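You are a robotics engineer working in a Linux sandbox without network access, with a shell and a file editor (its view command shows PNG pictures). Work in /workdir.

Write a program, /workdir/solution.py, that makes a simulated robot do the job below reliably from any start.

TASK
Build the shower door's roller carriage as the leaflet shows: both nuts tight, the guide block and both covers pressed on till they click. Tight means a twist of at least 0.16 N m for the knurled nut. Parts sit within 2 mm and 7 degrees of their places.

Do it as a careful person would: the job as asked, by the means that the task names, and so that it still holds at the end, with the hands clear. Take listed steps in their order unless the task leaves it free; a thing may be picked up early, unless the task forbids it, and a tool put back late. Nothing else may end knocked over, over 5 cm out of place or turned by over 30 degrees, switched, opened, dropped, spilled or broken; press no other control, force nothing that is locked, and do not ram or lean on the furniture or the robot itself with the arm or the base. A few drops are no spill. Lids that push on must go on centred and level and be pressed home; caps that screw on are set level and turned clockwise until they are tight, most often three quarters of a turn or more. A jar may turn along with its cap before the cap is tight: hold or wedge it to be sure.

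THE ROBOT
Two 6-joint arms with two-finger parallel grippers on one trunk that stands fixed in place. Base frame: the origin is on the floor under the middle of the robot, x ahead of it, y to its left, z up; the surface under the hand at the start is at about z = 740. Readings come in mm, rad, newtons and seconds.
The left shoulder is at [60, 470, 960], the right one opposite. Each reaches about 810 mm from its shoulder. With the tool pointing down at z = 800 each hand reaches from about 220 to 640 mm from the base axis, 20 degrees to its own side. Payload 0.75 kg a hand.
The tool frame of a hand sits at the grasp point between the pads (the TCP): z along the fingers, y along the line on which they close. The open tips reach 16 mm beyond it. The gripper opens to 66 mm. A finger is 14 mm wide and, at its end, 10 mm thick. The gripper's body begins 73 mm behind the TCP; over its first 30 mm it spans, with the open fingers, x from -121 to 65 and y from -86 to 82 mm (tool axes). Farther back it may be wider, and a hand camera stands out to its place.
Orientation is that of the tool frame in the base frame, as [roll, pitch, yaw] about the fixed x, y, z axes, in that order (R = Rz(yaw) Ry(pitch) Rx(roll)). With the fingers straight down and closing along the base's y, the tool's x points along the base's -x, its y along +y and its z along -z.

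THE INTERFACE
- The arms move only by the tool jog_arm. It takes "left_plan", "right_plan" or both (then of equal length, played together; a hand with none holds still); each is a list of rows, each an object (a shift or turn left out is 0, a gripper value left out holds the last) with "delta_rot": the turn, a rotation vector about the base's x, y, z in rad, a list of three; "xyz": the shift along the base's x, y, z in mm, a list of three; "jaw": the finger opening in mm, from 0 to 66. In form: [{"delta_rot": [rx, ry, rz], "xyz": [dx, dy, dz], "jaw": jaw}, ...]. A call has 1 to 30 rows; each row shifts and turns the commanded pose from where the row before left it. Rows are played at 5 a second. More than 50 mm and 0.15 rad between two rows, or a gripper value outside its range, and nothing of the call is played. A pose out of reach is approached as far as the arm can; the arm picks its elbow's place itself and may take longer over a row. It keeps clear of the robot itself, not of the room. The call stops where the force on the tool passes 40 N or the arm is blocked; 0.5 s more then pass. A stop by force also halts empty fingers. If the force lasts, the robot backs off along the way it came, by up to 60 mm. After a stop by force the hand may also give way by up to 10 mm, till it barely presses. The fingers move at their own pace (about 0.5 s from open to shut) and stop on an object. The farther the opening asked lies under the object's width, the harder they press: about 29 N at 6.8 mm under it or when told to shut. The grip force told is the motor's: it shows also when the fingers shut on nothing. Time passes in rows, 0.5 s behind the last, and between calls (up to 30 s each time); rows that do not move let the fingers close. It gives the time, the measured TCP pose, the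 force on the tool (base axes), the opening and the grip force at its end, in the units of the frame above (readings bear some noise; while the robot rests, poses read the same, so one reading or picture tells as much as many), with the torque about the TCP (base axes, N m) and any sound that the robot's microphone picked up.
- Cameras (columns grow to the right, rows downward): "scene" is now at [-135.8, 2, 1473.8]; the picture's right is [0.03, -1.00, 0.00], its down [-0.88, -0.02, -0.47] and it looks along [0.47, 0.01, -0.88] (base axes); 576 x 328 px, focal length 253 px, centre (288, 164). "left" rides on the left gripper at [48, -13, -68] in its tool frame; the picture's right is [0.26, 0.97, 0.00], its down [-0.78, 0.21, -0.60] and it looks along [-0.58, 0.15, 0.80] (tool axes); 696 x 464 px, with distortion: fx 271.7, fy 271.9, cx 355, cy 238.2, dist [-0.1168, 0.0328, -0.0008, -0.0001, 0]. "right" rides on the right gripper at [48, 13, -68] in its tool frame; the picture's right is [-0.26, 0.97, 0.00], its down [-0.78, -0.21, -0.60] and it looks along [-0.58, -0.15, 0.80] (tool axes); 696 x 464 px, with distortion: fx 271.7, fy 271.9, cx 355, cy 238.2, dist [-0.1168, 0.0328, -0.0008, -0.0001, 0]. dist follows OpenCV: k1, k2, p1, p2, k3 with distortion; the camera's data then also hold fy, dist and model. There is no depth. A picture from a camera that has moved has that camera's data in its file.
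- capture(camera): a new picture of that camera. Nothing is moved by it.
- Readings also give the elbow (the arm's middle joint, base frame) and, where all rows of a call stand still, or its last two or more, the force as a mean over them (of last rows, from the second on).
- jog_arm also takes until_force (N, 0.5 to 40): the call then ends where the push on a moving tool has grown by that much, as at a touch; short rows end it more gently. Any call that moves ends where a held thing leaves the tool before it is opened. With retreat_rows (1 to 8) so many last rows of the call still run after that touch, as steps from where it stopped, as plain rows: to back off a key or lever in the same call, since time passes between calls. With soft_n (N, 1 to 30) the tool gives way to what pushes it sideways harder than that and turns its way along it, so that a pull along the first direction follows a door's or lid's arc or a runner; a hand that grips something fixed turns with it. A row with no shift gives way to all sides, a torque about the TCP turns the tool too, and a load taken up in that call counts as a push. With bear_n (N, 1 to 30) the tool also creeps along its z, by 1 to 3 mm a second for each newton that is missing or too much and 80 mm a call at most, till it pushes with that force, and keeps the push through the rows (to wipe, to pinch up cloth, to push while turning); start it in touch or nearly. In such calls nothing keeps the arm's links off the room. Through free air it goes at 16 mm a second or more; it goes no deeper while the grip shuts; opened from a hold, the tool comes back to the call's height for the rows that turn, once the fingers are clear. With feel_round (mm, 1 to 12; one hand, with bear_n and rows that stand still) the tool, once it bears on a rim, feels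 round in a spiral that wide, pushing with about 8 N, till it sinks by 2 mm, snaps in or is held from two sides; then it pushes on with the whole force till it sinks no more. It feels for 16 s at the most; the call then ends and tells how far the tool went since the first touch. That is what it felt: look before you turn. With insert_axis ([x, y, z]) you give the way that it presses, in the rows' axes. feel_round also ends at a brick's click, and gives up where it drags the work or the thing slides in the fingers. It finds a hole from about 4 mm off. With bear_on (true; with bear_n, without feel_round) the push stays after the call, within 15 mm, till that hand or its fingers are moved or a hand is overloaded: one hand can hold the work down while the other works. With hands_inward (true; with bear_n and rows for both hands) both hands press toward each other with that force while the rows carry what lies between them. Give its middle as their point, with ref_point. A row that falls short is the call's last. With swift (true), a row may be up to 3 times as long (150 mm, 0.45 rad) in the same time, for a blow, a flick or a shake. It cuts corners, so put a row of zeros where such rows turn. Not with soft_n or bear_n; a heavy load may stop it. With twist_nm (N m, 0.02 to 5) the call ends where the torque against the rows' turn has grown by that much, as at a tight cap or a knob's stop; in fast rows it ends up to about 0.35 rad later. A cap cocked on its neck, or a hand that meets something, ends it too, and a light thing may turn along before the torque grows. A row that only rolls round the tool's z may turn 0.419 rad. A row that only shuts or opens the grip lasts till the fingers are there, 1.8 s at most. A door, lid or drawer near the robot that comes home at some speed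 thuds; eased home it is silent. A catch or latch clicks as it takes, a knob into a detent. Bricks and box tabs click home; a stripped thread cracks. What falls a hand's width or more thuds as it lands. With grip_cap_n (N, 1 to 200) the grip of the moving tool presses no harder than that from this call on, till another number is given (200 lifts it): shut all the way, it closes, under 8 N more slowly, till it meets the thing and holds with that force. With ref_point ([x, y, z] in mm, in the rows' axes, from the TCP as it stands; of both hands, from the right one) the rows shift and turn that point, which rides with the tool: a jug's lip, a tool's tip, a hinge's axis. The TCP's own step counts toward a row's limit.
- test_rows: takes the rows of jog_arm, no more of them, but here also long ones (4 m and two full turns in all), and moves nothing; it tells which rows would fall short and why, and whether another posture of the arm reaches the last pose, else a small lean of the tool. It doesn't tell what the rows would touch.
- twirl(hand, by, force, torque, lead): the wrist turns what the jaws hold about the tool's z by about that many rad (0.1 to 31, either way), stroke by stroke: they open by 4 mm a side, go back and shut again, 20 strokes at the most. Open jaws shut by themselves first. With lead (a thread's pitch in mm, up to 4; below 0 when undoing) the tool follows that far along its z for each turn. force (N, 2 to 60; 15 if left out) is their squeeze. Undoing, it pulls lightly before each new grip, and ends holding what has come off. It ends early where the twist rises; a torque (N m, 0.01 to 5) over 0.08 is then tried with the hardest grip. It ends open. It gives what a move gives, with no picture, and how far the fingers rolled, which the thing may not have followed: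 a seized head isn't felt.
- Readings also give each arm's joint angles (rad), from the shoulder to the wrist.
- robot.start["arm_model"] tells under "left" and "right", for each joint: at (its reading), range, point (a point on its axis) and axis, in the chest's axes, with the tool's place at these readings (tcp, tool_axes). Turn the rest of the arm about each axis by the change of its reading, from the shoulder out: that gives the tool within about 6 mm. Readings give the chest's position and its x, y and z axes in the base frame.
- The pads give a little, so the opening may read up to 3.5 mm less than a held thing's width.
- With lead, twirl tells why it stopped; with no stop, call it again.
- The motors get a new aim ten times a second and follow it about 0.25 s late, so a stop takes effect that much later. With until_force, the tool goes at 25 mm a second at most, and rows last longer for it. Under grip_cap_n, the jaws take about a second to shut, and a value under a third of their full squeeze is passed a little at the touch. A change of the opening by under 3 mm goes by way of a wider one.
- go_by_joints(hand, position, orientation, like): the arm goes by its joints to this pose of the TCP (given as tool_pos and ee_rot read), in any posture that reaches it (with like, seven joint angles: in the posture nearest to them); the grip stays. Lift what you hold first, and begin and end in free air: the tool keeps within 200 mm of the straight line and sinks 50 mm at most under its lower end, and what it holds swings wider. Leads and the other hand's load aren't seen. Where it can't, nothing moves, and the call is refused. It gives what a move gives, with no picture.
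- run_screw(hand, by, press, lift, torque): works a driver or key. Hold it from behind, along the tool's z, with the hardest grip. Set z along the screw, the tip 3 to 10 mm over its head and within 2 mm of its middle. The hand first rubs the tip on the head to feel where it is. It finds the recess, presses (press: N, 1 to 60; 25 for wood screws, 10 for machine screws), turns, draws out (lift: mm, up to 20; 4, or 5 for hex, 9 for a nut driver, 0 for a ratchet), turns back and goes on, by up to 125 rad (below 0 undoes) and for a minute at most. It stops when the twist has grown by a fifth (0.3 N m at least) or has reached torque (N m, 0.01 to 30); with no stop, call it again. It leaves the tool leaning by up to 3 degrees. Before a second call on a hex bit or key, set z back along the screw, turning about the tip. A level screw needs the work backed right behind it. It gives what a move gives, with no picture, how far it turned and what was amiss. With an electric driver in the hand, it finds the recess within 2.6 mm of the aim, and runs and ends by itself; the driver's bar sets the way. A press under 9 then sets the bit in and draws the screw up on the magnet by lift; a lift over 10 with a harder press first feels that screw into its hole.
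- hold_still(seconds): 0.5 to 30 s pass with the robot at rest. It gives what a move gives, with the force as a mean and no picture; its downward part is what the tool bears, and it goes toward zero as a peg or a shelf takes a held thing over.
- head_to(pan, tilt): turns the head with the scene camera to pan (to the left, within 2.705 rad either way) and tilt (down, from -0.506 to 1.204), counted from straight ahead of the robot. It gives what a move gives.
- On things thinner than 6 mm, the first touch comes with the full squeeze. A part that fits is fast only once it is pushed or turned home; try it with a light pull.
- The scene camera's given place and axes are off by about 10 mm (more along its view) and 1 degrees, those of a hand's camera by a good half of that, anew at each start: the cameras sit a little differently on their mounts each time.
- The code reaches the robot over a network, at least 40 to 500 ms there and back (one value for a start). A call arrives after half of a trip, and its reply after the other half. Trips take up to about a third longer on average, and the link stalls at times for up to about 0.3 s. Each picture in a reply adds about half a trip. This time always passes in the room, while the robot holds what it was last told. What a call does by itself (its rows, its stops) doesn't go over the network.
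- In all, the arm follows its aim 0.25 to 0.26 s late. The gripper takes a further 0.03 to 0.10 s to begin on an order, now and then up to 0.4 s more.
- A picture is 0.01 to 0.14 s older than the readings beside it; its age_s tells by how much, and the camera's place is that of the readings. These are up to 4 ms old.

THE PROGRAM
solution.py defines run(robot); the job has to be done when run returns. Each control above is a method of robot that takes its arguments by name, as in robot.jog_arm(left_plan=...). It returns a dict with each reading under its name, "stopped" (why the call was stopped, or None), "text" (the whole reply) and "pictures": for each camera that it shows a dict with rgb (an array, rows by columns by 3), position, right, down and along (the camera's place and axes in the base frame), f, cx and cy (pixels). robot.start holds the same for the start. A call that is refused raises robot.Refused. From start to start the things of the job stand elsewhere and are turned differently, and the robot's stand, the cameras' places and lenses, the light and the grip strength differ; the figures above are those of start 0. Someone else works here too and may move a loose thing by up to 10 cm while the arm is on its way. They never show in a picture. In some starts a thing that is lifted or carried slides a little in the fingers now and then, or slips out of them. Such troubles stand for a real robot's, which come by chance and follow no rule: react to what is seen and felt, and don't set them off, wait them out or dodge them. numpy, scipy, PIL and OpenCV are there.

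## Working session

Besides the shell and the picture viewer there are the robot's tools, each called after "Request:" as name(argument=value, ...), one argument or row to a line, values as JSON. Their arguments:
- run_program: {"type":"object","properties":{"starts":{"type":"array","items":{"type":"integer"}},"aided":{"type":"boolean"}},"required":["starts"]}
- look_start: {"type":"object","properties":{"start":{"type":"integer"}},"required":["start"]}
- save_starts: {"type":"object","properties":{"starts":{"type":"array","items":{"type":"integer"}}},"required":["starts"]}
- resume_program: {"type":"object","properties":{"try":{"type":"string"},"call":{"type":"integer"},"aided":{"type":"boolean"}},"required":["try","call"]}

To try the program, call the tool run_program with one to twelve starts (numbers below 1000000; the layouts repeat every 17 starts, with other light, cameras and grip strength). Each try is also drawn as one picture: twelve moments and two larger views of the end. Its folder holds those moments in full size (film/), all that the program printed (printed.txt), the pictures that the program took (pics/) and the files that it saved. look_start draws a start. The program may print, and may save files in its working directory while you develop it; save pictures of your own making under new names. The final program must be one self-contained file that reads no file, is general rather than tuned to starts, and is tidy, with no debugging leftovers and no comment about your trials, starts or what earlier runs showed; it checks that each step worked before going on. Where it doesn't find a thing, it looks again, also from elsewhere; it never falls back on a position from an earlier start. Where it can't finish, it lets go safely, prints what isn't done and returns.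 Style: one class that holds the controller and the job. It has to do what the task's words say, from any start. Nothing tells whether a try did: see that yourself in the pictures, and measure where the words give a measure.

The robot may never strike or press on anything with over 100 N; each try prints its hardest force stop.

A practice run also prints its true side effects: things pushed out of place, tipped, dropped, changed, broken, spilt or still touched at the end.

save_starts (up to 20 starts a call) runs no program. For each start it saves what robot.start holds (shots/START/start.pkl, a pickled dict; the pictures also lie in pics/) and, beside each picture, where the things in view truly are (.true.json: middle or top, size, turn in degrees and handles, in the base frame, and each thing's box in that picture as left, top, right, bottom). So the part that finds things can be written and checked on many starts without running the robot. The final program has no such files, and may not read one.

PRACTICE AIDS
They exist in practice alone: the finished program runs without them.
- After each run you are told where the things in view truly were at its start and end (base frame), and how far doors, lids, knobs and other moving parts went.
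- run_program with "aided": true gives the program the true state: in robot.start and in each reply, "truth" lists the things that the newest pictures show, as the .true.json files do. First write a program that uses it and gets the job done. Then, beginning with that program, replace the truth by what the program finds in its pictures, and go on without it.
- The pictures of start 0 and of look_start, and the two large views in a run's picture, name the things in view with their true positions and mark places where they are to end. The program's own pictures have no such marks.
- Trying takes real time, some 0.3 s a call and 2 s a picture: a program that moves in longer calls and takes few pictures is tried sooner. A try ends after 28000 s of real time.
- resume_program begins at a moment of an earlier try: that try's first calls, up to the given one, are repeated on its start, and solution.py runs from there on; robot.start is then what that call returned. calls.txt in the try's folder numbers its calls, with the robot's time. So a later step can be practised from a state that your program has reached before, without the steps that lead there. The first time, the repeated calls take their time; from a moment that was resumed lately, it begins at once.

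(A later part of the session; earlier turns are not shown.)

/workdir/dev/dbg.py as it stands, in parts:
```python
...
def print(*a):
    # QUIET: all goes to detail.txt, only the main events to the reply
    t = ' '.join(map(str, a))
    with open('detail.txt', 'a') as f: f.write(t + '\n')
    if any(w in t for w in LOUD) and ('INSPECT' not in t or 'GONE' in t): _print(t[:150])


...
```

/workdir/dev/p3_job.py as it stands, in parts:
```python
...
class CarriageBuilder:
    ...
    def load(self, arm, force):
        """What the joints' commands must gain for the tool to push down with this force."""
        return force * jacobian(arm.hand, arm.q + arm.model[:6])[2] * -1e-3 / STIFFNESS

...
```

```bash
cd /workdir; sed -n 845,1135p solution.py
```

```text
            axes = Rotation.from_euler("xyz", reply[f"{arm.hand}_ee_rot"]).as_matrix()
            arm.read = pose_of(reply[f"{arm.hand}_tool_pos"], axes)
            arm.q = inverse(arm.hand, arm.read)
            arm.opening = reply[f"{arm.hand}_width"]
            arm.twist = reply[f"{arm.hand}_moment"][2]

    def tool(self, arm, q=None, model=None):
        """The true pose of the tool at these joint readings."""
        q, model = arm.q if q is None else q, arm.model if model is None else model
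        return nudged(forward(arm.hand, q + model[:6]), model[6:9])

    def tip(self, arm):
        """Where the held part's foot is, or else the TCP."""
        return (self.tool(arm) @ arm.held.pose if arm.held else self.tool(arm))[:3, 3]

    def camera(self, arm, q, model=None):
        model = arm.model if model is None else model
        return self.tool(arm, q, model) @ nudged(np.eye(4), model[9:]) @ arm.mount

    def joints(self, arm, pose):
        """The joint readings at which the tool truly has this pose."""
        return inverse(arm.hand, nudged(pose, -arm.model[6:9])) - arm.model[:6]

    def reaches(self, arm, pose):
        q = self.joints(arm, pose)
        stretch = np.linalg.norm(wrist_of(arm.hand, nudged(pose, -arm.model[6:9])))
        return (240.0 < stretch < REACH - 3.0 and q[1] < 1.15 and q[2] > 0.4 and abs(q[3]) < 1.2
                and 0.3 < q[4] < 2.1 and abs(q[5]) < 2.8)

    def within_reach(self, arm, pose):
        """The pose, drawn level towards the shoulder as far as the arm needs."""
        wrist = wrist_of(arm.hand, nudged(pose, -arm.model[6:9]))
        out = np.hypot(*wrist[:2])
        room = np.clip(out, 200.0, np.sqrt(REACH ** 2 - wrist[2] ** 2))
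        return nudged(pose, np.r_[wrist[:2] * (room / out - 1), 0.0])

    def outward(self, arm, pose):
        return heading(pose[:3, 3] - SHOULDER[arm.hand])

    def load(self, arm, force):
        """What the joints' commands must gain for the tool to push down with this force."""
        return force * jacobian(arm.hand, arm.q + arm.model[:6])[2] * -1e-3 / STIFFNESS

    # ------------------------------------------------------------ moving

    def commanded(self, arm):
        return inverse(arm.hand, arm.command)

    def play(self, arm, commands, jaw=None, rest=3, most_turn=0.145):
        """Sends the arm through these commanded joint angles and lets it rest for some rows.

        Tells whether it was stopped on the way.
        """
        rows = []
        for command in commands + commands[-1:] * rest:
            pose = forward(arm.hand, command)
            step = difference(pose, arm.command)
            count = int(max(np.linalg.norm(step[:3]) / 48.0, np.linalg.norm(step[3:]) / most_turn)) + 1
            rows += [{"xyz": list(step[:3] / count), "delta_rot": list(step[3:] / count)}] * count
            arm.command = pose
        if jaw is not None:
            rows = [dict(row, jaw=float(np.clip(jaw, 0.0, OPEN))) for row in rows]
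        for first in range(0, len(rows), 30):
            self.take_readings(self.robot.jog_arm(**{f"{arm.hand}_plan": rows[first:first + 30]}))
            if self.reply["stopped"] or "out of reach" in self.reply["text"]:
                self.notify(self.reply["stopped"] or f"the {arm.hand} arm fell short")
                arm.command, arm.adrift = arm.read, True
                self.anchor(arm)
                return True
        return False

    def anchor(self, arm):
        """Sets the command to where the arm is, if it is not known exactly."""
        if arm.adrift:
            pose, angles = arm.read, self.reply[f"{arm.hand}_joint angles"]
            try:
                self.take_readings(self.robot.go_by_joints(
                    hand=arm.hand, position=list(pose[:3, 3]), like=angles,
                    orientation=list(Rotation.from_matrix(pose[:3, :3]).as_euler("xyz"))))
            except self.robot.Refused:
                return
            arm.command, arm.adrift = pose, False

    def follow(self, arm, poses, jaw=None, pace=40.0, free=True):
        """Moves the tool along straight lines, leading each joint by what its friction takes.

        Tells whether it was stopped on the way.
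        """
        command, at, commands = self.commanded(arm), arm.q, []
        start, origin = self.tool(arm), arm.q
        run = np.zeros(6)
        for pose in poses:
            goal = self.joints(arm, pose)
            step = difference(pose, start)
            count = int(max(np.linalg.norm(step[:3]) / pace, np.abs(goal - origin).max() / 0.12,
                            np.linalg.norm(step[3:]) / 0.12)) + 1
            for share in np.arange(1, count + 1) / count:
                axes = self.tool(arm, origin + share * (goal - origin))[:3, :3]
                q = self.joints(arm, pose_of(start[:3, 3] + share * step[:3], axes))
                moving = np.abs(q - at) > JOINT_STEP
                if not commands:
                    commands.append(np.where(moving, self.edge_of_slip(arm, q > at), command))
                run = np.where(moving, np.where(run * (q - at) > 0, run, 0.0) + q - at, run)
                command = np.where(moving, q + arm.sag + np.sign(q - at) * FRICTION, command)
                at = np.where(moving, q, at)
                commands.append(command)
            start, origin = pose, goal
        stopped = self.play(arm, commands, jaw)
        if free and not stopped:
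            arm.sag += 0.5 * np.where(np.abs(run) > 0.015, np.clip(at - arm.q, -0.03, 0.03), 0.0)
        return stopped

    def edge_of_slip(self, arm, rising):
        """The commands at which the joints are just about to turn up or down."""
        command, rest = self.commanded(arm), arm.q + arm.sag
        return np.where(rising, np.maximum(command, rest + 0.75 * FRICTION),
                        np.minimum(command, rest - 0.75 * FRICTION))

    def ease(self, arm, points, force=0.0):
        """Moves the tip through these nearby points by the shoulder and the wrist alone,
        and then pushes down."""
        used = [1, 3, 4]
        slope = jacobian(arm.hand, arm.q + arm.model[:6])
        slope = slope[:3] + np.cross(slope[3:].T, self.tip(arm) - self.tool(arm)[:3, 3]).T
        at, lead, commands = arm.q, np.zeros(6), []
        for point in points:
            q = arm.q.copy()
            q[used] += np.linalg.solve(slope[:, used], point - self.tip(arm))
            moving = np.abs(q - at) > JOINT_STEP
            lead, at = np.where(moving, np.sign(q - at) * FRICTION, lead), np.where(moving, q, at)
            commands.append(at + arm.sag + lead)
        if force:
            commands += [commands[-1] + self.load(arm, share * force) for share in (0.0, 0.33, 0.67, 1.0)]
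        self.play(arm, commands)
        if not force:
            arm.sag += 0.3 * np.clip(at - arm.q, -0.008, 0.008)

    def settle(self, arm, point, sideways, upright):
        """Corrects until the tip is this near to the point, sideways and in height."""
        for _ in range(4):
            off = self.tip(arm) - point
            if np.hypot(*off[:2]) < sideways and abs(off[2]) < upright:
                return
            self.ease(arm, [point + off[2] * UP if abs(off[2]) < upright else point])

    def press(self, arm, tool, force):
        """Pushes down with this force towards a tool pose just below."""
        lead = np.clip(self.load(arm, 1.0) * STIFFNESS / 0.1, -1.0, 1.0) * FRICTION
        start, end = self.commanded(arm), self.joints(arm, tool) + arm.sag + lead + self.load(arm, force)
        count = int(np.abs(end - start).max() / 0.012) + 1
        self.play(arm, [start + (end - start) * share for share in np.arange(1, count + 1) / count])

    def roll(self, arm, angles, pace):
        """Turns the last joint through these angles, counted from where it is commanded."""
        command = self.commanded(arm)
        self.play(arm, [command + angle * np.eye(6)[5] for angle in angles], rest=2, most_turn=pace)

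    def set_jaw(self, arm, opening):
        self.play(arm, [self.commanded(arm)], opening, rest=2)

    def travel(self, arm, pose, height, jaw=None):
        """Goes up to this height of the TCP, across, and down to the pose."""
        for other in self.arms:
            if other is not arm:
                self.park(other)
        self.anchor(arm)
        for _ in range(3):
            here, held = self.tool(arm), arm.held
            if min(here[0, 3], pose[0, 3]) < SLAB_FRONT + 65.0:
                height = max(height, SLAB_TOP + 36.0)
            way = [self.within_reach(arm, raised(end, height - end[2, 3]))
                   for end in (here, pose) if end[2, 3] < height - 3.0]
            stopped = self.follow(arm, way + [self.within_reach(arm, pose)], jaw, 20.0 if held else 40.0)
            if not stopped or distance(self.tool(arm), pose) < 25.0 or held and not self.holds(arm):
                return
            height += 25.0

    def park(self, arm):
        rest = pose_of((340.0, np.sign(SHOULDER[arm.hand][1]) * 420.0, 1000.0), pointing_down(0.0))
        for _ in range(3):
            here = self.tool(arm)
            if distance(here, rest) < 40.0 and here[2, 3] > 960.0:
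                return
            self.anchor(arm)
            self.follow(arm, [self.within_reach(arm, raised(here, max(0.0, 880.0 - here[2, 3]))), rest])

    # ------------------------------------------------------------ seeing

    def look(self, arm, measure=False):
        """A view by this hand's camera; it can also measure how a held part sits in the fingers."""
        picture = self.robot.capture(camera=arm.hand)["pictures"][arm.hand]
        view = SimpleNamespace(
            arm=arm, q=arm.q, opening=arm.opening, image=np.float32(picture["rgb"]), dist=picture["dist"],
            focal=np.array([picture["f"], picture["fy"]]), centre=np.array([picture["cx"], picture["cy"]]))
        self.prepare(view)
        if measure:
            self.measure_held(view)
        if arm.held:
            mask_cylinder(view, self.tool(arm) @ arm.held.pose, extent(arm.held.kind) + 1.5,
                          PARTS[arm.held.kind].height)
        return view

    def prepare(self, view):
        """Gives a view its pose, masks the fingers in it and evens out its brightness."""
        view.pose = view.arm.mount
        view.free = np.pad(np.ones(np.array(view.image.shape[:2]) - 6, np.float32), 3)
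        for hull in FINGER_HULLS:
            for side in (-1, 1):
                mask_out(view, finger_points(hull, view.opening, side))
        view.pose = self.camera(view.arm, view.q)
        wood = wood_colour(view)
        view.image, view.wood = view.image * (150.0 / wood.mean()), wood * (150.0 / wood.mean())
        return view

    def measure_mount(self, arm, views):
        """Finds where the camera truly sits on the hand from the fingers' edges."""
        doubt = np.array([6.0, 6.0, 6.0, 0.008, 0.008, 0.008])
        bare = [SimpleNamespace(**{**vars(view), "pose": arm.mount, "free": np.ones_like(view.free)})
                for view in views]
        steps = np.arange(-18.0, 18.1, 1.5)
        shifts = grid(steps, steps, steps).reshape(-1, 3)
        scores = sum(shift_scores(view, finger_outline(view.opening), np.eye(4), shifts, True)
                     for view in bare)
        start = pose_of(shifts[scores.argmax()])
        information, pull = np.diag(doubt ** -2.0), np.zeros(6)
        for view in bare:
            fit = fit_outline(view, lambda eye: finger_outline(view.opening), np.eye(4), doubt,
                              (6, 4, 2, 2), start, rising=True)
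            if fit.match > 0.5:
                information += fit.information
                pull += fit.information @ difference(fit.pose, np.eye(4))
        arm.mount = np.linalg.inv(nudged(np.eye(4), np.linalg.solve(information, pull))) @ arm.mount

    def measure_held(self, view):
        """Finds the held part in the fingers: as it was gripped, shifted sideways, or slid along them."""
        held, tool = view.arm.held, self.tool(view.arm, view.q)
        local = SimpleNamespace(**{**vars(view), "pose": np.linalg.inv(tool) @ view.pose})
        outline, guess = part_outline(held.kind), held.pose
        shifts = grid(np.arange(-4.0, 4.1, 0.5), [-0.5, 0.0, 0.5], np.arange(-3.0, 8.1, 0.5)).reshape(-1, 3)
        scores = shift_scores(local, outline(apply(np.linalg.inv(guess), local.pose[:3, 3])), guess, shifts)
        shifted = nudged(guess, shifts[np.argmax(scores * (1 - 0.01 * np.linalg.norm(shifts, axis=1)))])
        ways = ((0.1, (3, 2, 1.5), guess), (0.1, (4, 3, 2, 2), shifted), (2.0, (4, 3, 2, 2), shifted))
        fit = steadiest(fit_outline(local, outline, guess, (2.0, 0.5, slide, 0.005, 0.005, 0.02), spans, start)
                        for slide, spans, start in ways)
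        if fit.match > 0.4:
            held.pose = fit.pose
        return fit

    def view_of(self, arm, target, yaw, lean, away):
        """Goes where the camera sees the target above the fingertips, and looks.

        The yaw is counted from the way the arm reaches out.
        """
        axes = pointing_down(self.outward(arm, target) + yaw, lean)
        for more in np.arange(0.0, 90.0, 10.0):
            seen = apply(pose_of(rotation=axes) @ arm.mount, (away + more) * np.array([0.0, -0.34, 0.94]))
            pose = pose_of(target[:3, 3] - seen, axes)
            if off_slab(apply(pose, hand_points(OPEN))) > 20.0:
                break
        pose[1, 3] = np.clip(pose[1, 3], HAND_SWING - SIDE_LIMIT, SIDE_LIMIT - HAND_SWING)
        back = max(0.0, 20.0 - self.off_leaflet(apply(pose, hand_points(OPEN))).min())
        self.travel(arm, nudged(pose, -back * self.leaflet[:3, 0]), 850.0, None if arm.held else OPEN)
        return self.look(arm)

    def sweep(self, arm, spots, yaw=0.0, height=930.0):
        """Views of this arm's half of the table."""
        side = np.sign(SHOULDER[arm.hand][1])
        for i, (x, y, lean) in enumerate(spots):
            pose = pose_of((x, side * y, height), pointing_down(side * yaw, lean))
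            self.travel(arm, pose, min(height, 880.0), jaw=(OPEN, 25.0, OPEN)[min(i, 2)])
            yield self.look(arm)

    def nearest_arm(self, pose):
        return min(self.arms, key=lambda arm: distance(pose_of(SHOULDER[arm.hand]), pose))

    def plate_outline(self, rough=False):
        fitted = [(part.kind, part.place, part.foot) for part in self.fitted]
        return plate_outline(fitted, peg=not rough and not fitted)

    def fit_plate(self, view, guess, rough=False):
        """The plate near the guess, or None. Rough allows for a poor model of the arm."""
        doubt = (10.0, 10.0, 10.0, 0.06, 0.06, 0.1) if rough else (3.0, 3.0, 0.7, 0.003, 0.003, 0.05)
        fit = fit_outline(view, self.plate_outline(rough), guess, doubt, (8, 6, 4, 2.5, 2, 2))
        return fit if fit.seen > (0.3 if rough else 0.12) and fit.match > 0.42 else None

    def spot_plate(self, view, axle=None):
        """Measures the plate near its known place, or turned about an axle; gives its pose as seen, or None."""
        known = self.plate.pose
        turned = [known @ pose_of(rotation=rot_z(yaw)) for yaw in np.arange(-4, 5) * 0.025]
        guesses = [known, best_shift([view], self.plate_outline(), turned, 9.6)]
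        if axle:
```

Request:
run_program(
  starts=[5111,5112,5114,5115,5116,123457,271829,314160,577216,662608,810001,999983],
)

```text
start 5111: the program ran to its end; ended at 1096 s after 531 calls; force stops 0; side effects: none; picture: runs/038_start5111/film.png
truly, at the start (base frame, mm): carriage plate middle [389.0, -6.0, 768.0], turned -91.0 degrees; spacer ring middle [476.0, -70.0, 745.0], turned 96.0 degrees; ball bearing middle [545.0, 81.0, 747.0], turned -31.0 degrees; grooved wheel middle [515.0, 209.0, 749.0], turned -93.0 degrees; spacer ring middle [392.0, 139.0, 745.0], turned -94.0 degrees; ball bearing middle [321.0, 111.0, 747.0], turned 176.0 degrees; grooved wheel middle [439.0, -178.0, 749.0], turned -23.0 degrees; knurled nut middle [469.0, 151.0, 747.0], turned -2.0 degrees; axle cover middle [352.0, 213.0, 750.0], turned 23.0 degrees; knurled nut middle [583.0, -86.0, 747.0], turned 156.0 degrees; axle cover middle [316.0, -71.0, 750.0], turned 35.0 degrees; guide block middle [490.0, 22.0, 753.0], turned -166.0 degrees
truly, at the end (base frame, mm): carriage plate middle [377.0, 2.0, 768.0], turned -89.0 degrees; ball bearing middle [379.0, -50.0, 767.0], turned 15.0 degrees; grooved wheel middle [378.0, 53.0, 768.0], turned 158.0 degrees; grooved wheel middle [379.0, -50.0, 768.0], turned -4.0 degrees; axle cover middle [378.0, 54.0, 789.0], turned 42.0 degrees; knurled nut middle [379.0, -50.0, 781.0], turned 83.0 degrees; axle cover middle [379.0, -50.0, 789.0], turned 1.0 degrees; guide block middle [361.0, 1.0, 763.0], turned -89.0 degrees
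The carriage is built. The block and covers clicked; the nuts took 0.42 and 0.42 N m.

start 5112: the program ran to its end; ended at 1183 s after 565 calls; force stops 0; side effects: none; picture: runs/038_start5112/film.png
truly, at the start (base frame, mm): carriage plate middle [285.0, -6.0, 768.0], turned 122.0 degrees; spacer ring middle [441.0, 10.0, 745.0], turned 170.0 degrees; ball bearing middle [518.0, 266.0, 747.0], turned 43.0 degrees; grooved wheel middle [531.0, 1.0, 749.0], turned 52.0 degrees; spacer ring middle [340.0, -289.0, 745.0], turned -83.0 degrees; ball bearing middle [429.0, 83.0, 747.0], turned 99.0 degrees; grooved wheel middle [326.0, -227.0, 749.0], turned 111.0 degrees; knurled nut middle [401.0, -41.0, 747.0], turned 16.0 degrees; axle cover middle [366.0, 136.0, 750.0], turned 19.0 degrees; knurled nut middle [316.0, 275.0, 747.0], turned -179.0 degrees; axle cover middle [435.0, -112.0, 750.0], turned 22.0 degrees; guide block middle [421.0, -321.0, 753.0], turned -128.0 degrees
truly, at the end (base frame, mm): carriage plate middle [278.0, -15.0, 768.0], turned 113.0 degrees; grooved wheel middle [256.0, 33.0, 768.0], turned 124.0 degrees; grooved wheel middle [298.0, -64.0, 768.0], turned 55.0 degrees; axle cover middle [257.0, 32.0, 789.0], turned 60.0 degrees; axle cover middle [297.0, -63.0, 789.0], turned 37.0 degrees; guide block middle [293.0, -9.0, 763.0], turned 23.0 degrees
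At 437 s: stopped in row 11 (left hand): the held thing left the tool; the commanded pose is now the measured one.
At 438 s: a wheel has to be looked for.
At 438 s: the wheel is not in the left hand.
The carriage is built. The block and covers clicked; the nuts took 0.32 and 0.32 N m.

start 5114: the program ran to its end; ended at 1182 s after 585 calls; force stops 0; side effects: none; picture: runs/038_start5114/film.png
truly, at the start (base frame, mm): carriage plate middle [305.0, -88.0, 768.0], turned -171.0 degrees; spacer ring middle [238.0, 170.0, 745.0], turned -117.0 degrees; ball bearing middle [340.0, 212.0, 747.0], turned -77.0 degrees; grooved wheel middle [467.0, -81.0, 749.0], turned -107.0 degrees; spacer ring middle [270.0, 22.0, 745.0], turned -30.0 degrees; ball bearing middle [399.0, 145.0, 747.0], turned -99.0 degrees; grooved wheel middle [444.0, -338.0, 749.0], turned 158.0 degrees; knurled nut middle [351.0, -213.0, 747.0], turned 84.0 degrees; axle cover middle [327.0, 116.0, 750.0], turned -92.0 degrees; knurled nut middle [403.0, 241.0, 747.0], turned 145.0 degrees; axle cover middle [503.0, 69.0, 750.0], turned 56.0 degrees; guide block middle [471.0, -146.0, 753.0], turned -65.0 degrees; leaflet middle [667.0, -53.0, 873.0], turned -89.0 degrees
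truly, at the end (base frame, mm): carriage plate middle [303.0, -97.0, 768.0], turned -172.0 degrees; grooved wheel middle [252.0, -105.0, 768.0], turned -119.0 degrees; grooved wheel middle [354.0, -91.0, 768.0], turned 101.0 degrees; knurled nut middle [251.0, -105.0, 781.0], turned 89.0 degrees; axle cover middle [354.0, -91.0, 789.0], turned -119.0 degrees; axle cover middle [251.0, -105.0, 789.0], turned 69.0 degrees; guide block middle [301.0, -81.0, 763.0], turned 97.0 degrees
The carriage is built. The block and covers clicked; the nuts took 0.48 and 0.46 N m.

start 5115: the program ran to its end; ended at 1119 s after 579 calls; force stops 0; side effects: none; picture: runs/038_start5115/film.png
truly, at the start (base frame, mm): carriage plate middle [402.0, 48.0, 768.0], turned -97.0 degrees; ball bearing middle [382.0, 415.0, 747.0], turned -167.0 degrees; grooved wheel middle [496.0, -49.0, 749.0], turned -10.0 degrees; spacer ring middle [347.0, -120.0, 745.0], turned 60.0 degrees; ball bearing middle [289.0, 88.0, 747.0], turned 35.0 degrees; grooved wheel middle [482.0, -152.0, 749.0], turned -165.0 degrees; knurled nut middle [446.0, -279.0, 747.0], turned 85.0 degrees; axle cover middle [505.0, 54.0, 750.0], turned -33.0 degrees; knurled nut middle [534.0, 123.0, 747.0], turned 14.0 degrees; axle cover middle [567.0, 32.0, 750.0], turned 166.0 degrees; guide block middle [277.0, -57.0, 753.0], turned 114.0 degrees; leaflet middle [757.0, 3.0, 873.0], turned -83.0 degrees
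truly, at the end (base frame, mm): carriage plate middle [392.0, 54.0, 768.0], turned -96.0 degrees; grooved wheel middle [399.0, 105.0, 768.0], turned 84.0 degrees; grooved wheel middle [387.0, 2.0, 768.0], turned -71.0 degrees; axle cover middle [399.0, 105.0, 789.0], turned -22.0 degrees; axle cover middle [388.0, 2.0, 789.0], turned -131.0 degrees; guide block middle [376.0, 56.0, 763.0], turned 175.0 degrees
At 736 s: stopped in row 7 (left hand): the held thing left the tool; the commanded pose is now the measured one.
At 737 s: a nut has to be looked for.
At 737 s: the nut is not in the left hand.
The carriage is built. The block and covers clicked; the nuts took 0.44 and 0.34 N m.

start 5116: the program ran to its end; ended at 360 s after 124 calls; force stops 0; side effects: none; picture: runs/038_start5116/film.png
truly, at the start (base frame, mm): carriage plate middle [343.0, 42.0, 768.0], turned 100.0 degrees; ball bearing middle [441.0, 204.0, 747.0], turned -10.0 degrees; grooved wheel middle [491.0, 36.0, 749.0], turned 171.0 degrees; spacer ring middle [341.0, -225.0, 745.0], turned 56.0 degrees; ball bearing middle [398.0, -189.0, 747.0], turned -164.0 degrees; grooved wheel middle [357.0, -107.0, 749.0], turned -69.0 degrees; knurled nut middle [285.0, -179.0, 747.0], turned 146.0 degrees; axle cover middle [245.0, 77.0, 750.0], turned 40.0 degrees; knurled nut middle [556.0, 232.0, 747.0], turned 168.0 degrees; axle cover middle [464.0, -44.0, 750.0], turned 94.0 degrees; guide block middle [510.0, -100.0, 753.0], turned -161.0 degrees; leaflet middle [707.0, -61.0, 873.0], turned -76.0 degrees
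truly, at the end (base frame, mm): carriage plate middle [342.0, 41.0, 768.0], turned 100.0 degrees; spacer ring middle [238.0, 181.0, 745.0], turned -12.0 degrees; ball bearing middle [441.0, 204.0, 747.0], turned -10.0 degrees; grooved wheel middle [491.0, 36.0, 749.0], turned 171.0 degrees; ball bearing middle [398.0, -189.0, 747.0], turned -164.0 degrees; grooved wheel middle [357.0, -107.0, 749.0], turned -69.0 degrees; knurled nut middle [285.0, -179.0, 747.0], turned 146.0 degrees; axle cover middle [245.0, 77.0, 750.0], turned 40.0 degrees; axle cover middle [464.0, -44.0, 750.0], turned 94.0 degrees; guide block middle [358.0, 44.0, 763.0], turned 9.0 degrees
Stopped: no hand can bring a ring to its place. Not fitted: 1 x ring, 2 x bearing, 2 x wheel, 2 x nut, 2 x cover.

start 123457: the program ran to its end; ended at 1289 s after 549 calls; force stops 0; side effects: none; picture: runs/038_start123457/film.png
truly, at the start (base frame, mm): carriage plate middle [289.0, 36.0, 768.0], turned 87.0 degrees; spacer ring middle [326.0, -105.0, 745.0], turned 110.0 degrees; ball bearing middle [398.0, 236.0, 747.0], turned -157.0 degrees; grooved wheel middle [486.0, 34.0, 749.0], turned -107.0 degrees; spacer ring middle [246.0, -219.0, 745.0], turned -92.0 degrees; ball bearing middle [504.0, -216.0, 747.0], turned -32.0 degrees; grooved wheel middle [480.0, -304.0, 749.0], turned 86.0 degrees; knurled nut middle [383.0, -99.0, 747.0], turned 11.0 degrees; axle cover middle [388.0, 162.0, 750.0], turned 167.0 degrees; knurled nut middle [341.0, 249.0, 747.0], turned -79.0 degrees; axle cover middle [400.0, -177.0, 750.0], turned -103.0 degrees; guide block middle [501.0, -65.0, 753.0], turned -43.0 degrees; leaflet middle [675.0, -136.0, 873.0], turned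 -95.0 degrees
truly, at the end (base frame, mm): carriage plate middle [288.0, 34.0, 768.0], turned 87.0 degrees; grooved wheel middle [290.0, 86.0, 768.0], turned -95.0 degrees; grooved wheel middle [284.0, -19.0, 768.0], turned -160.0 degrees; knurled nut middle [284.0, -18.0, 781.0], turned -4.0 degrees; axle cover middle [289.0, 86.0, 789.0], turned -178.0 degrees; axle cover middle [284.0, -18.0, 789.0], turned -110.0 degrees; guide block middle [303.0, 33.0, 763.0], turned 86.0 degrees
At 156 s: a block is not where it was.
The carriage is built. The block and covers clicked; the nuts took 0.25 and 0.28 N m.

start 271829: the program ran to its end; ended at 1070 s after 514 calls; force stops 0; side effects: none; picture: runs/038_start271829/film.png
truly, at the start (base frame, mm): carriage plate middle [343.0, 42.0, 768.0], turned 100.0 degrees; ball bearing middle [441.0, 204.0, 747.0], turned -10.0 degrees; grooved wheel middle [491.0, 36.0, 749.0], turned 171.0 degrees; spacer ring middle [341.0, -225.0, 745.0], turned 56.0 degrees; ball bearing middle [398.0, -189.0, 747.0], turned -164.0 degrees; grooved wheel middle [357.0, -107.0, 749.0], turned -69.0 degrees; knurled nut middle [285.0, -179.0, 747.0], turned 146.0 degrees; axle cover middle [245.0, 77.0, 750.0], turned 40.0 degrees; knurled nut middle [556.0, 232.0, 747.0], turned 168.0 degrees; axle cover middle [464.0, -44.0, 750.0], turned 94.0 degrees; guide block middle [510.0, -100.0, 753.0], turned -161.0 degrees
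truly, at the end (base frame, mm): carriage plate middle [342.0, 41.0, 768.0], turned 96.0 degrees; grooved wheel middle [335.0, 93.0, 768.0], turned 176.0 degrees; grooved wheel middle [347.0, -10.0, 768.0], turned -67.0 degrees; knurled nut middle [346.0, -10.0, 781.0], turned 118.0 degrees; axle cover middle [336.0, 93.0, 789.0], turned -174.0 degrees; axle cover middle [346.0, -10.0, 789.0], turned 91.0 degrees; guide block middle [358.0, 43.0, 763.0], turned 4.0 degrees
The carriage is built. The block and covers clicked; the nuts took 0.42 and 0.37 N m.

start 314160: the program ran to its end; ended at 1301 s after 640 calls; force stops 0; side effects: none; picture: runs/038_start314160/film.png
truly, at the start (base frame, mm): carriage plate middle [364.0, -115.0, 768.0], turned 159.0 degrees; spacer ring middle [535.0, -78.0, 745.0], turned 0.0 degrees; ball bearing middle [339.0, 60.0, 747.0], turned 34.0 degrees; grooved wheel middle [456.0, 8.0, 749.0], turned 159.0 degrees; spacer ring middle [489.0, -223.0, 745.0], turned 118.0 degrees; ball bearing middle [504.0, -126.0, 747.0], turned -66.0 degrees; grooved wheel middle [379.0, -244.0, 749.0], turned 125.0 degrees; knurled nut middle [473.0, 81.0, 747.0], turned -146.0 degrees; axle cover middle [463.0, 230.0, 750.0], turned -49.0 degrees; knurled nut middle [449.0, -333.0, 747.0], turned -120.0 degrees; axle cover middle [476.0, 139.0, 750.0], turned 166.0 degrees; guide block middle [359.0, -394.0, 753.0], turned -46.0 degrees; leaflet middle [761.0, 26.0, 873.0], turned -80.0 degrees
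truly, at the end (base frame, mm): carriage plate middle [356.0, -120.0, 768.0], turned 155.0 degrees; grooved wheel middle [402.0, -142.0, 768.0], turned 143.0 degrees; grooved wheel middle [308.0, -99.0, 768.0], turned 113.0 degrees; knurled nut middle [402.0, -143.0, 781.0], turned -117.0 degrees; axle cover middle [402.0, -143.0, 789.0], turned -95.0 degrees; axle cover middle [308.0, -100.0, 789.0], turned 133.0 degrees; guide block middle [362.0, -106.0, 763.0], turned 66.0 degrees
At 139 s: a block is not where it was.
At 547 s: a nut has to be looked for.
At 547 s: the nut is not in the right hand.
At 547 s: stopped in row 1 (right hand): the held thing left the tool; the commanded pose is now the measured one.
The carriage is built. The block and covers clicked; the nuts took 0.36 and 0.31 N m.

start 577216: the program ran to its end; ended at 1219 s after 580 calls; force stops 0; side effects: none; picture: runs/038_start577216/film.png
truly, at the start (base frame, mm): carriage plate middle [402.0, 48.0, 768.0], turned -97.0 degrees; ball bearing middle [382.0, 415.0, 747.0], turned -167.0 degrees; grooved wheel middle [496.0, -49.0, 749.0], turned -10.0 degrees; spacer ring middle [347.0, -120.0, 745.0], turned 60.0 degrees; ball bearing middle [289.0, 88.0, 747.0], turned 35.0 degrees; grooved wheel middle [482.0, -152.0, 749.0], turned -165.0 degrees; knurled nut middle [446.0, -279.0, 747.0], turned 85.0 degrees; axle cover middle [505.0, 54.0, 750.0], turned -33.0 degrees; knurled nut middle [534.0, 123.0, 747.0], turned 14.0 degrees; axle cover middle [567.0, 32.0, 750.0], turned 166.0 degrees; guide block middle [277.0, -57.0, 753.0], turned 114.0 degrees; leaflet middle [757.0, 3.0, 873.0], turned -83.0 degrees
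truly, at the end (base frame, mm): carriage plate middle [392.0, 49.0, 768.0], turned -98.0 degrees; grooved wheel middle [401.0, 101.0, 768.0], turned 94.0 degrees; grooved wheel middle [386.0, -3.0, 768.0], turned -74.0 degrees; axle cover middle [400.0, 100.0, 789.0], turned 22.0 degrees; axle cover middle [386.0, -3.0, 789.0], turned 47.0 degrees; guide block middle [377.0, 51.0, 763.0], turned 172.0 degrees
The carriage is built. The block and covers clicked; the nuts took 0.38 and 0.31 N m.

start 662608: the program ran to its end; ended at 1099 s after 527 calls; force stops 0; side effects: none; picture: runs/038_start662608/film.png
truly, at the start (base frame, mm): carriage plate middle [343.0, 42.0, 768.0], turned 100.0 degrees; ball bearing middle [441.0, 204.0, 747.0], turned -10.0 degrees; grooved wheel middle [491.0, 36.0, 749.0], turned 171.0 degrees; spacer ring middle [341.0, -225.0, 745.0], turned 56.0 degrees; ball bearing middle [398.0, -189.0, 747.0], turned -164.0 degrees; grooved wheel middle [357.0, -107.0, 749.0], turned -69.0 degrees; knurled nut middle [285.0, -179.0, 747.0], turned 146.0 degrees; axle cover middle [245.0, 77.0, 750.0], turned 40.0 degrees; knurled nut middle [556.0, 232.0, 747.0], turned 168.0 degrees; axle cover middle [464.0, -44.0, 750.0], turned 94.0 degrees; guide block middle [510.0, -100.0, 753.0], turned -161.0 degrees; leaflet middle [707.0, -61.0, 873.0], turned -76.0 degrees
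truly, at the end (base frame, mm): carriage plate middle [341.0, 43.0, 768.0], turned 96.0 degrees; grooved wheel middle [335.0, 95.0, 768.0], turned -92.0 degrees; grooved wheel middle [346.0, -9.0, 768.0], turned 39.0 degrees; knurled nut middle [346.0, -8.0, 781.0], turned 134.0 degrees; axle cover middle [335.0, 95.0, 789.0], turned -173.0 degrees; axle cover middle [346.0, -8.0, 789.0], turned 106.0 degrees; guide block middle [357.0, 45.0, 763.0], turned 96.0 degrees
At 145 s: a block is not where it was.
The carriage is built. The block and covers clicked; the nuts took 0.37 and 0.34 N m.

start 810001: the program ran to its end; ended at 1243 s after 575 calls; force stops 0; side effects: none; picture: runs/038_start810001/film.png
truly, at the start (base frame, mm): carriage plate middle [396.0, -48.0, 768.0], turned 8.0 degrees; ball bearing middle [550.0, 113.0, 747.0], turned 35.0 degrees; grooved wheel middle [427.0, 218.0, 749.0], turned 180.0 degrees; spacer ring middle [398.0, -334.0, 745.0], turned 157.0 degrees; ball bearing middle [348.0, 30.0, 747.0], turned 104.0 degrees; grooved wheel middle [431.0, -204.0, 749.0], turned -96.0 degrees; knurled nut middle [547.0, -64.0, 747.0], turned -157.0 degrees; axle cover middle [452.0, -135.0, 750.0], turned -70.0 degrees; knurled nut middle [417.0, 109.0, 747.0], turned 65.0 degrees; axle cover middle [559.0, -215.0, 750.0], turned 79.0 degrees; guide block middle [245.0, -209.0, 753.0], turned 134.0 degrees; leaflet middle [722.0, -27.0, 873.0], turned -87.0 degrees
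truly, at the end (base frame, mm): carriage plate middle [393.0, -58.0, 768.0], turned 7.0 degrees; grooved wheel middle [445.0, -52.0, 768.0], turned 94.0 degrees; ball bearing middle [342.0, -63.0, 767.0], turned 160.0 degrees; grooved wheel middle [342.0, -63.0, 768.0], turned -2.0 degrees; knurled nut middle [445.0, -51.0, 781.0], turned 119.0 degrees; axle cover middle [341.0, -63.0, 789.0], turned -40.0 degrees; knurled nut middle [341.0, -63.0, 781.0], turned 13.0 degrees; axle cover middle [445.0, -51.0, 789.0], turned 144.0 degrees; guide block middle [395.0, -74.0, 763.0], turned 97.0 degrees
At 511 s: a wheel is not where it was.
The carriage is built. The block and covers clicked; the nuts took 0.32 and 0.35 N m.

start 999983: the program ran to its end; ended at 1304 s after 594 calls; force stops 0; side effects: none; picture: runs/038_start999983/film.png
truly, at the start (base frame, mm): carriage plate middle [365.0, -19.0, 768.0], turned 10.0 degrees; spacer ring middle [566.0, 291.0, 745.0], turned 158.0 degrees; ball bearing middle [350.0, 184.0, 747.0], turned 145.0 degrees; grooved wheel middle [299.0, 102.0, 749.0], turned -64.0 degrees; spacer ring middle [557.0, 182.0, 745.0], turned 49.0 degrees; ball bearing middle [339.0, -263.0, 747.0], turned -93.0 degrees; grooved wheel middle [358.0, -135.0, 749.0], turned 159.0 degrees; knurled nut middle [554.0, -160.0, 747.0], turned -26.0 degrees; axle cover middle [495.0, 172.0, 750.0], turned 20.0 degrees; knurled nut middle [645.0, 195.0, 747.0], turned 102.0 degrees; axle cover middle [498.0, 8.0, 750.0], turned -164.0 degrees; guide block middle [506.0, -158.0, 753.0], turned -172.0 degrees
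truly, at the end (base frame, mm): carriage plate middle [358.0, -21.0, 768.0], turned -1.0 degrees; grooved wheel middle [307.0, -18.0, 768.0], turned -57.0 degrees; grooved wheel middle [410.0, -21.0, 768.0], turned 169.0 degrees; knurled nut middle [410.0, -21.0, 781.0], turned -103.0 degrees; axle cover middle [306.0, -19.0, 789.0], turned -8.0 degrees; axle cover middle [410.0, -21.0, 789.0], turned -99.0 degrees; guide block middle [358.0, -37.0, 763.0], turned -91.0 degrees
At 463 s: a bearing is not where it was.
The carriage is built. The block and covers clicked; the nuts took 0.34 and 0.29 N m.
```

```bash
cd /workdir; cat runs/038_start5116/printed.txt; tail -40 runs/038_start5116/calls.txt | tr '\n' ';'; echo; sed -n 602,742p dev/p3_job.py; python3 - <<'E'
import json,glob
for f in glob.glob('/workdir/shots/16/pics/*.true.json'):
    print(f,[(t['name'],t['centre']) for t in json.load(open(f))['things'] if 'ring' in t['name'] and 'spacer' in t['name']])
E
```

```text
Stopped: no hand can bring a ring to its place. Not fitted: 1 x ring, 2 x bearing, 2 x wheel, 2 x nut, 2 x cover.
85 274.6 s jog_arm;86 275.0 s capture;87 277.3 s jog_arm;88 279.2 s jog_arm;89 281.1 s jog_arm;90 284.0 s jog_arm;91 286.5 s jog_arm;92 287.8 s jog_arm;93 289.4 s jog_arm;94 292.5 s jog_arm;95 292.9 s capture;96 300.1 s jog_arm;97 300.5 s capture;98 303.7 s jog_arm;99 305.4 s jog_arm;100 307.7 s jog_arm;101 308.1 s capture;102 310.0 s jog_arm;103 312.3 s jog_arm;104 316.8 s jog_arm;105 317.2 s capture;106 320.4 s jog_arm;107 320.8 s capture;108 323.0 s jog_arm;109 324.9 s jog_arm;110 326.8 s jog_arm;111 329.7 s jog_arm;112 332.6 s jog_arm;113 335.1 s jog_arm;114 337.1 s jog_arm;115 339.0 s jog_arm;116 340.7 s jog_arm;117 343.6 s jog_arm;118 345.3 s jog_arm;119 348.2 s jog_arm;120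 349.5 s jog_arm;121 351.6 s jog_arm;122 354.6 s jog_arm;123 355.0 s capture;124 359.8 s jog_arm;
        return [place for place in places_for(kind) if place not in done]

    def obstacles(self, ignore=None, evidence=FOUND):
        """What stands on the table besides this part, as rows of x, y, radius and top height."""
        posts = [(place, 5.0, AXLE_TOP) for place in AXLES] + [(PEG, 6.0, PEG_TOP)]
        posts += [(part.place, extent(part.kind), part.foot + PARTS[part.kind].height) for part in self.fitted]
        rows = [(*self.on_plate(place, 0.0)[:2, 3], radius, top) for place, radius, top in posts
                if ignore is None or place != ignore.place]
        rows += [(*part.pose[:2, 3], extent(part.kind), PARTS[part.kind].height)
                 for part in self.found() if part is not ignore and part.evidence > evidence]
        return np.array(rows)

    def clearance(self, points, obstacles):
        """The least gap between these points and the obstacles, the plate, the slab, the leaflet or the sides."""
        height = points[:, 2] - TABLE
        beside = np.linalg.norm(points[:, None, :2] - obstacles[:, :2], axis=-1) - obstacles[:, 2]
        return min(np.maximum(beside, height[:, None] - obstacles[:, 3]).min(), off_slab(points),
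                   np.maximum(self.off_plate(points), height - PLATE_TOP + 6.0).min(),
                   self.off_leaflet(points).min() - 10.0, SIDE_LIMIT - np.abs(points[:, 1]).max())

    def room(self, spots, part):
        """How much room is left around a part that is put at these spots."""
        obstacles = self.obstacles(part)
        beside = np.linalg.norm(spots[:, None, :2] - obstacles[:, :2], axis=-1) - obstacles[:, 2]
        gaps = [beside.min(1), self.off_plate(spots), self.off_leaflet(spots) - 30.0]
        gaps += [self.off_plate(spots, plate) - 10.0 for plate in self.plate_way]
        return np.min(gaps, axis=0) - extent(part.kind)

    def rate_grasp(self, arm, part, yaw, lean, obstacles):
        """How well the hand gets at a part in this way; None if the arm does not reach."""
        tool = grasp_pose(part.kind, part.pose, yaw, lean)
        if not self.reaches(arm, tool):
            return None
        points = apply(tool, hand_points(gap_for(part.kind)))
        gap = min(self.clearance(points, obstacles), apply(tool, BODY)[:, 2].min() - TABLE - 5.0)
        score = -0.8 * abs(wrap(yaw - self.outward(arm, part.pose)))
        if part.place and part.kind != "plate":
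            if not self.reaches(arm, grasp_pose(part.kind, self.lookout(part.kind, part.place, yaw), yaw, lean)):
                return None
            score += 2.0 * abs(np.sin(yaw - heading(self.plate.pose[:, 0])))
            score += 0.3 * min(0.0, off_slab(points - 25.0 * UP) - 5.0)
        else:
            gap = min(gap, self.clearance(apply(drawn_back(tool, 30.0), hand_points(OPEN)), obstacles))
        score += min(gap, 5.0) + 0.3 * min(gap, 14.0)
        score -= 3.0 * sum(distance(miss.pose, part.pose) < 8.0 and abs(wrap(miss.yaw - yaw)) < 0.4
                           and miss.lean == lean for miss in self.missed)
        return SimpleNamespace(arm=arm, part=part, yaw=yaw, lean=lean, gap=gap, score=score)

    def best_grasp(self, arm, part, lean=0.0):
        """The best way in which this hand gets at a part, or None."""
        sides, obstacles = PARTS[part.kind].sides, self.obstacles(part)
        yaws = (heading(part.pose[:, 0]) + np.arange(sides) * 2 * np.pi / sides if sides
                else self.outward(arm, part.pose) + np.arange(-11, 12) * np.pi / 12)
        for skews in ((0.0,), (-0.25, 0.25), (-0.5, 0.5))[:3 if sides and not part.place else 1]:
            grasps = (self.rate_grasp(arm, part, yaw + skew, lean, obstacles) for yaw in yaws for skew in skews)
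            grasp = best(grasp for grasp in grasps if grasp and grasp.gap > 0.5)
            if grasp:
                grasp.score -= 10.0 * abs(skews[0])
                return grasp
        return None

    def plan_put_down(self, arm, part, lean, takers, ignore=None):
        """How this hand sets a part down at a free spot that one of the takers reaches upright."""
        spots = grid(np.arange(self.front + 35.0, 530.0, 12.0), np.arange(-300.0, 301.0, 12.0), [TABLE]).reshape(-1, 3)
        out = {each.hand: np.linalg.norm(spots[:, :2] - SHOULDER[each.hand][:2], axis=1) for each in self.arms}
        lying = PARTS[part.kind].sides == 2
        reach = REACH - (70.0 if lying else 15.0)
        room, spare = self.room(spots, ignore or part), reach - np.min([out[each.hand] for each in takers], axis=0)
        usable = (room > 15.0) & (spare > 0.0) & (out[arm.hand] < REACH - 12.0 + 185.0 * abs(np.sin(lean)))
        merit = (0.2 * np.minimum(room, 45.0) + 0.05 * np.minimum(spare, 30.0)
                 - 0.008 * np.linalg.norm(spots - part.pose[:3, 3], axis=1))
        puts = []
        for index in sorted(np.flatnonzero(usable), key=lambda i: -merit[i])[:160:4]:
            yaw = self.outward(arm, pose_of(spots[index])) + (np.pi / 2 if lying else 2.5 * (lean < 0))
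            there = SimpleNamespace(kind=part.kind, place=None, pose=pose_of(spots[index], rot_z(yaw)))
            put = self.best_grasp(arm, there, lean)
            if put:
                put.score += merit[index]
                puts.append(put)
            if len(puts) == 3:
                break
        return best(puts)

    def plan_relay(self, part, takers):
        """How to bring a part within the upright reach of one of the takers, or None."""
        plans = []
        for arm in self.arms:
            for lean in LEANS:
                grasp = self.best_grasp(arm, part, lean)
                put = grasp and self.plan_put_down(arm, part, lean, takers)
                if put:
                    score = grasp.score + put.score - 12.0 * abs(lean)
                    plans.append(SimpleNamespace(grasp=grasp, put=put, score=score))
        return best(plans)

    def plan_turn_over(self, part, posture):
        """How to give a part the next posture by leaning the hand from one side to the other, or None.

        What the hand's turn lacks of a quarter turn, the part tips by itself when let go.
        """
        there, plans = SimpleNamespace(kind=posture, place=None, pose=part.pose), []
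        for arm, lean in product(self.arms, LEANS):
            end = min(LEANS) if lean > 0.0 else max(LEANS)
            lack = np.pi / 2 - abs(end - lean)
            if lack > (0.45 if posture in STEPS else 0.2):
                continue
            if PARTS[part.kind].sides == 2:
                yaws = heading(part.pose[:, 0]) + np.pi * np.array([lean > 0.0, lean < 0.0])
                grasp = best(self.rate_grasp(arm, part, yaw, lean, self.obstacles(part))
                             for yaw in yaws[:1 + (posture in REVERSIBLE)])
            else:
                grasp = self.best_grasp(arm, part, lean)
            put = grasp and grasp.gap > 0.5 and self.plan_put_down(arm, there, end, self.arms, part)
            if put:
                plans.append(SimpleNamespace(grasp=grasp, put=put, lack=lack,
                                             score=grasp.score + put.score - 40.0 * lack ** 2))
        return best(plans)

    def plan_righting(self, part):
        """How to turn a toppled part towards upright, or else bring it where that can be done."""
        ways = postures(upright_kind(part.kind))
        plan = part.kind in ways and self.plan_turn_over(part, ways[ways.index(part.kind) - 1])
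        plan = plan or self.plan_relay(part, self.arms)
        if plan is None:
            raise RuntimeError(f"no hand gets at the {part.kind}")
        return plan

    def plan_step(self, kind):
        """Which part of a kind to take next and where to put it: on the plate, or else nearer to it."""
        places = self.open_places(kind)
        parts = self.found([kind])[:len(places)]
        plans, takers = [], []
        for place in places:
            there = SimpleNamespace(kind=kind, place=place, pose=self.on_plate(place, PARTS[kind].seat))
            puts = [put for put in (self.best_grasp(arm, there) for arm in self.arms) if put]
            takers += [put.arm for put in puts]
            for put in puts:
                plans += [SimpleNamespace(grasp=grasp, put=put, score=grasp.score + put.score - 8.0 * len(puts))
                          for grasp in (self.best_grasp(put.arm, part) for part in parts) if grasp]
        if takers and not plans:
            plans = [self.plan_relay(part, takers) for part in parts]
/workdir/shots/16/pics/000_scene.true.json [('spacer ring', [238.0, 181.0, 745.0]), ('spacer ring', [341.0, -225.0, 745.0])]
/workdir/shots/16/pics/000_right.true.json [('spacer ring', [238.0, 181.0, 745.0]), ('spacer ring', [341.0, -225.0, 745.0])]
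/workdir/shots/16/pics/000_left.true.json [('spacer ring', [238.0, 181.0, 745.0]), ('spacer ring', [341.0, -225.0, 745.0])]
```

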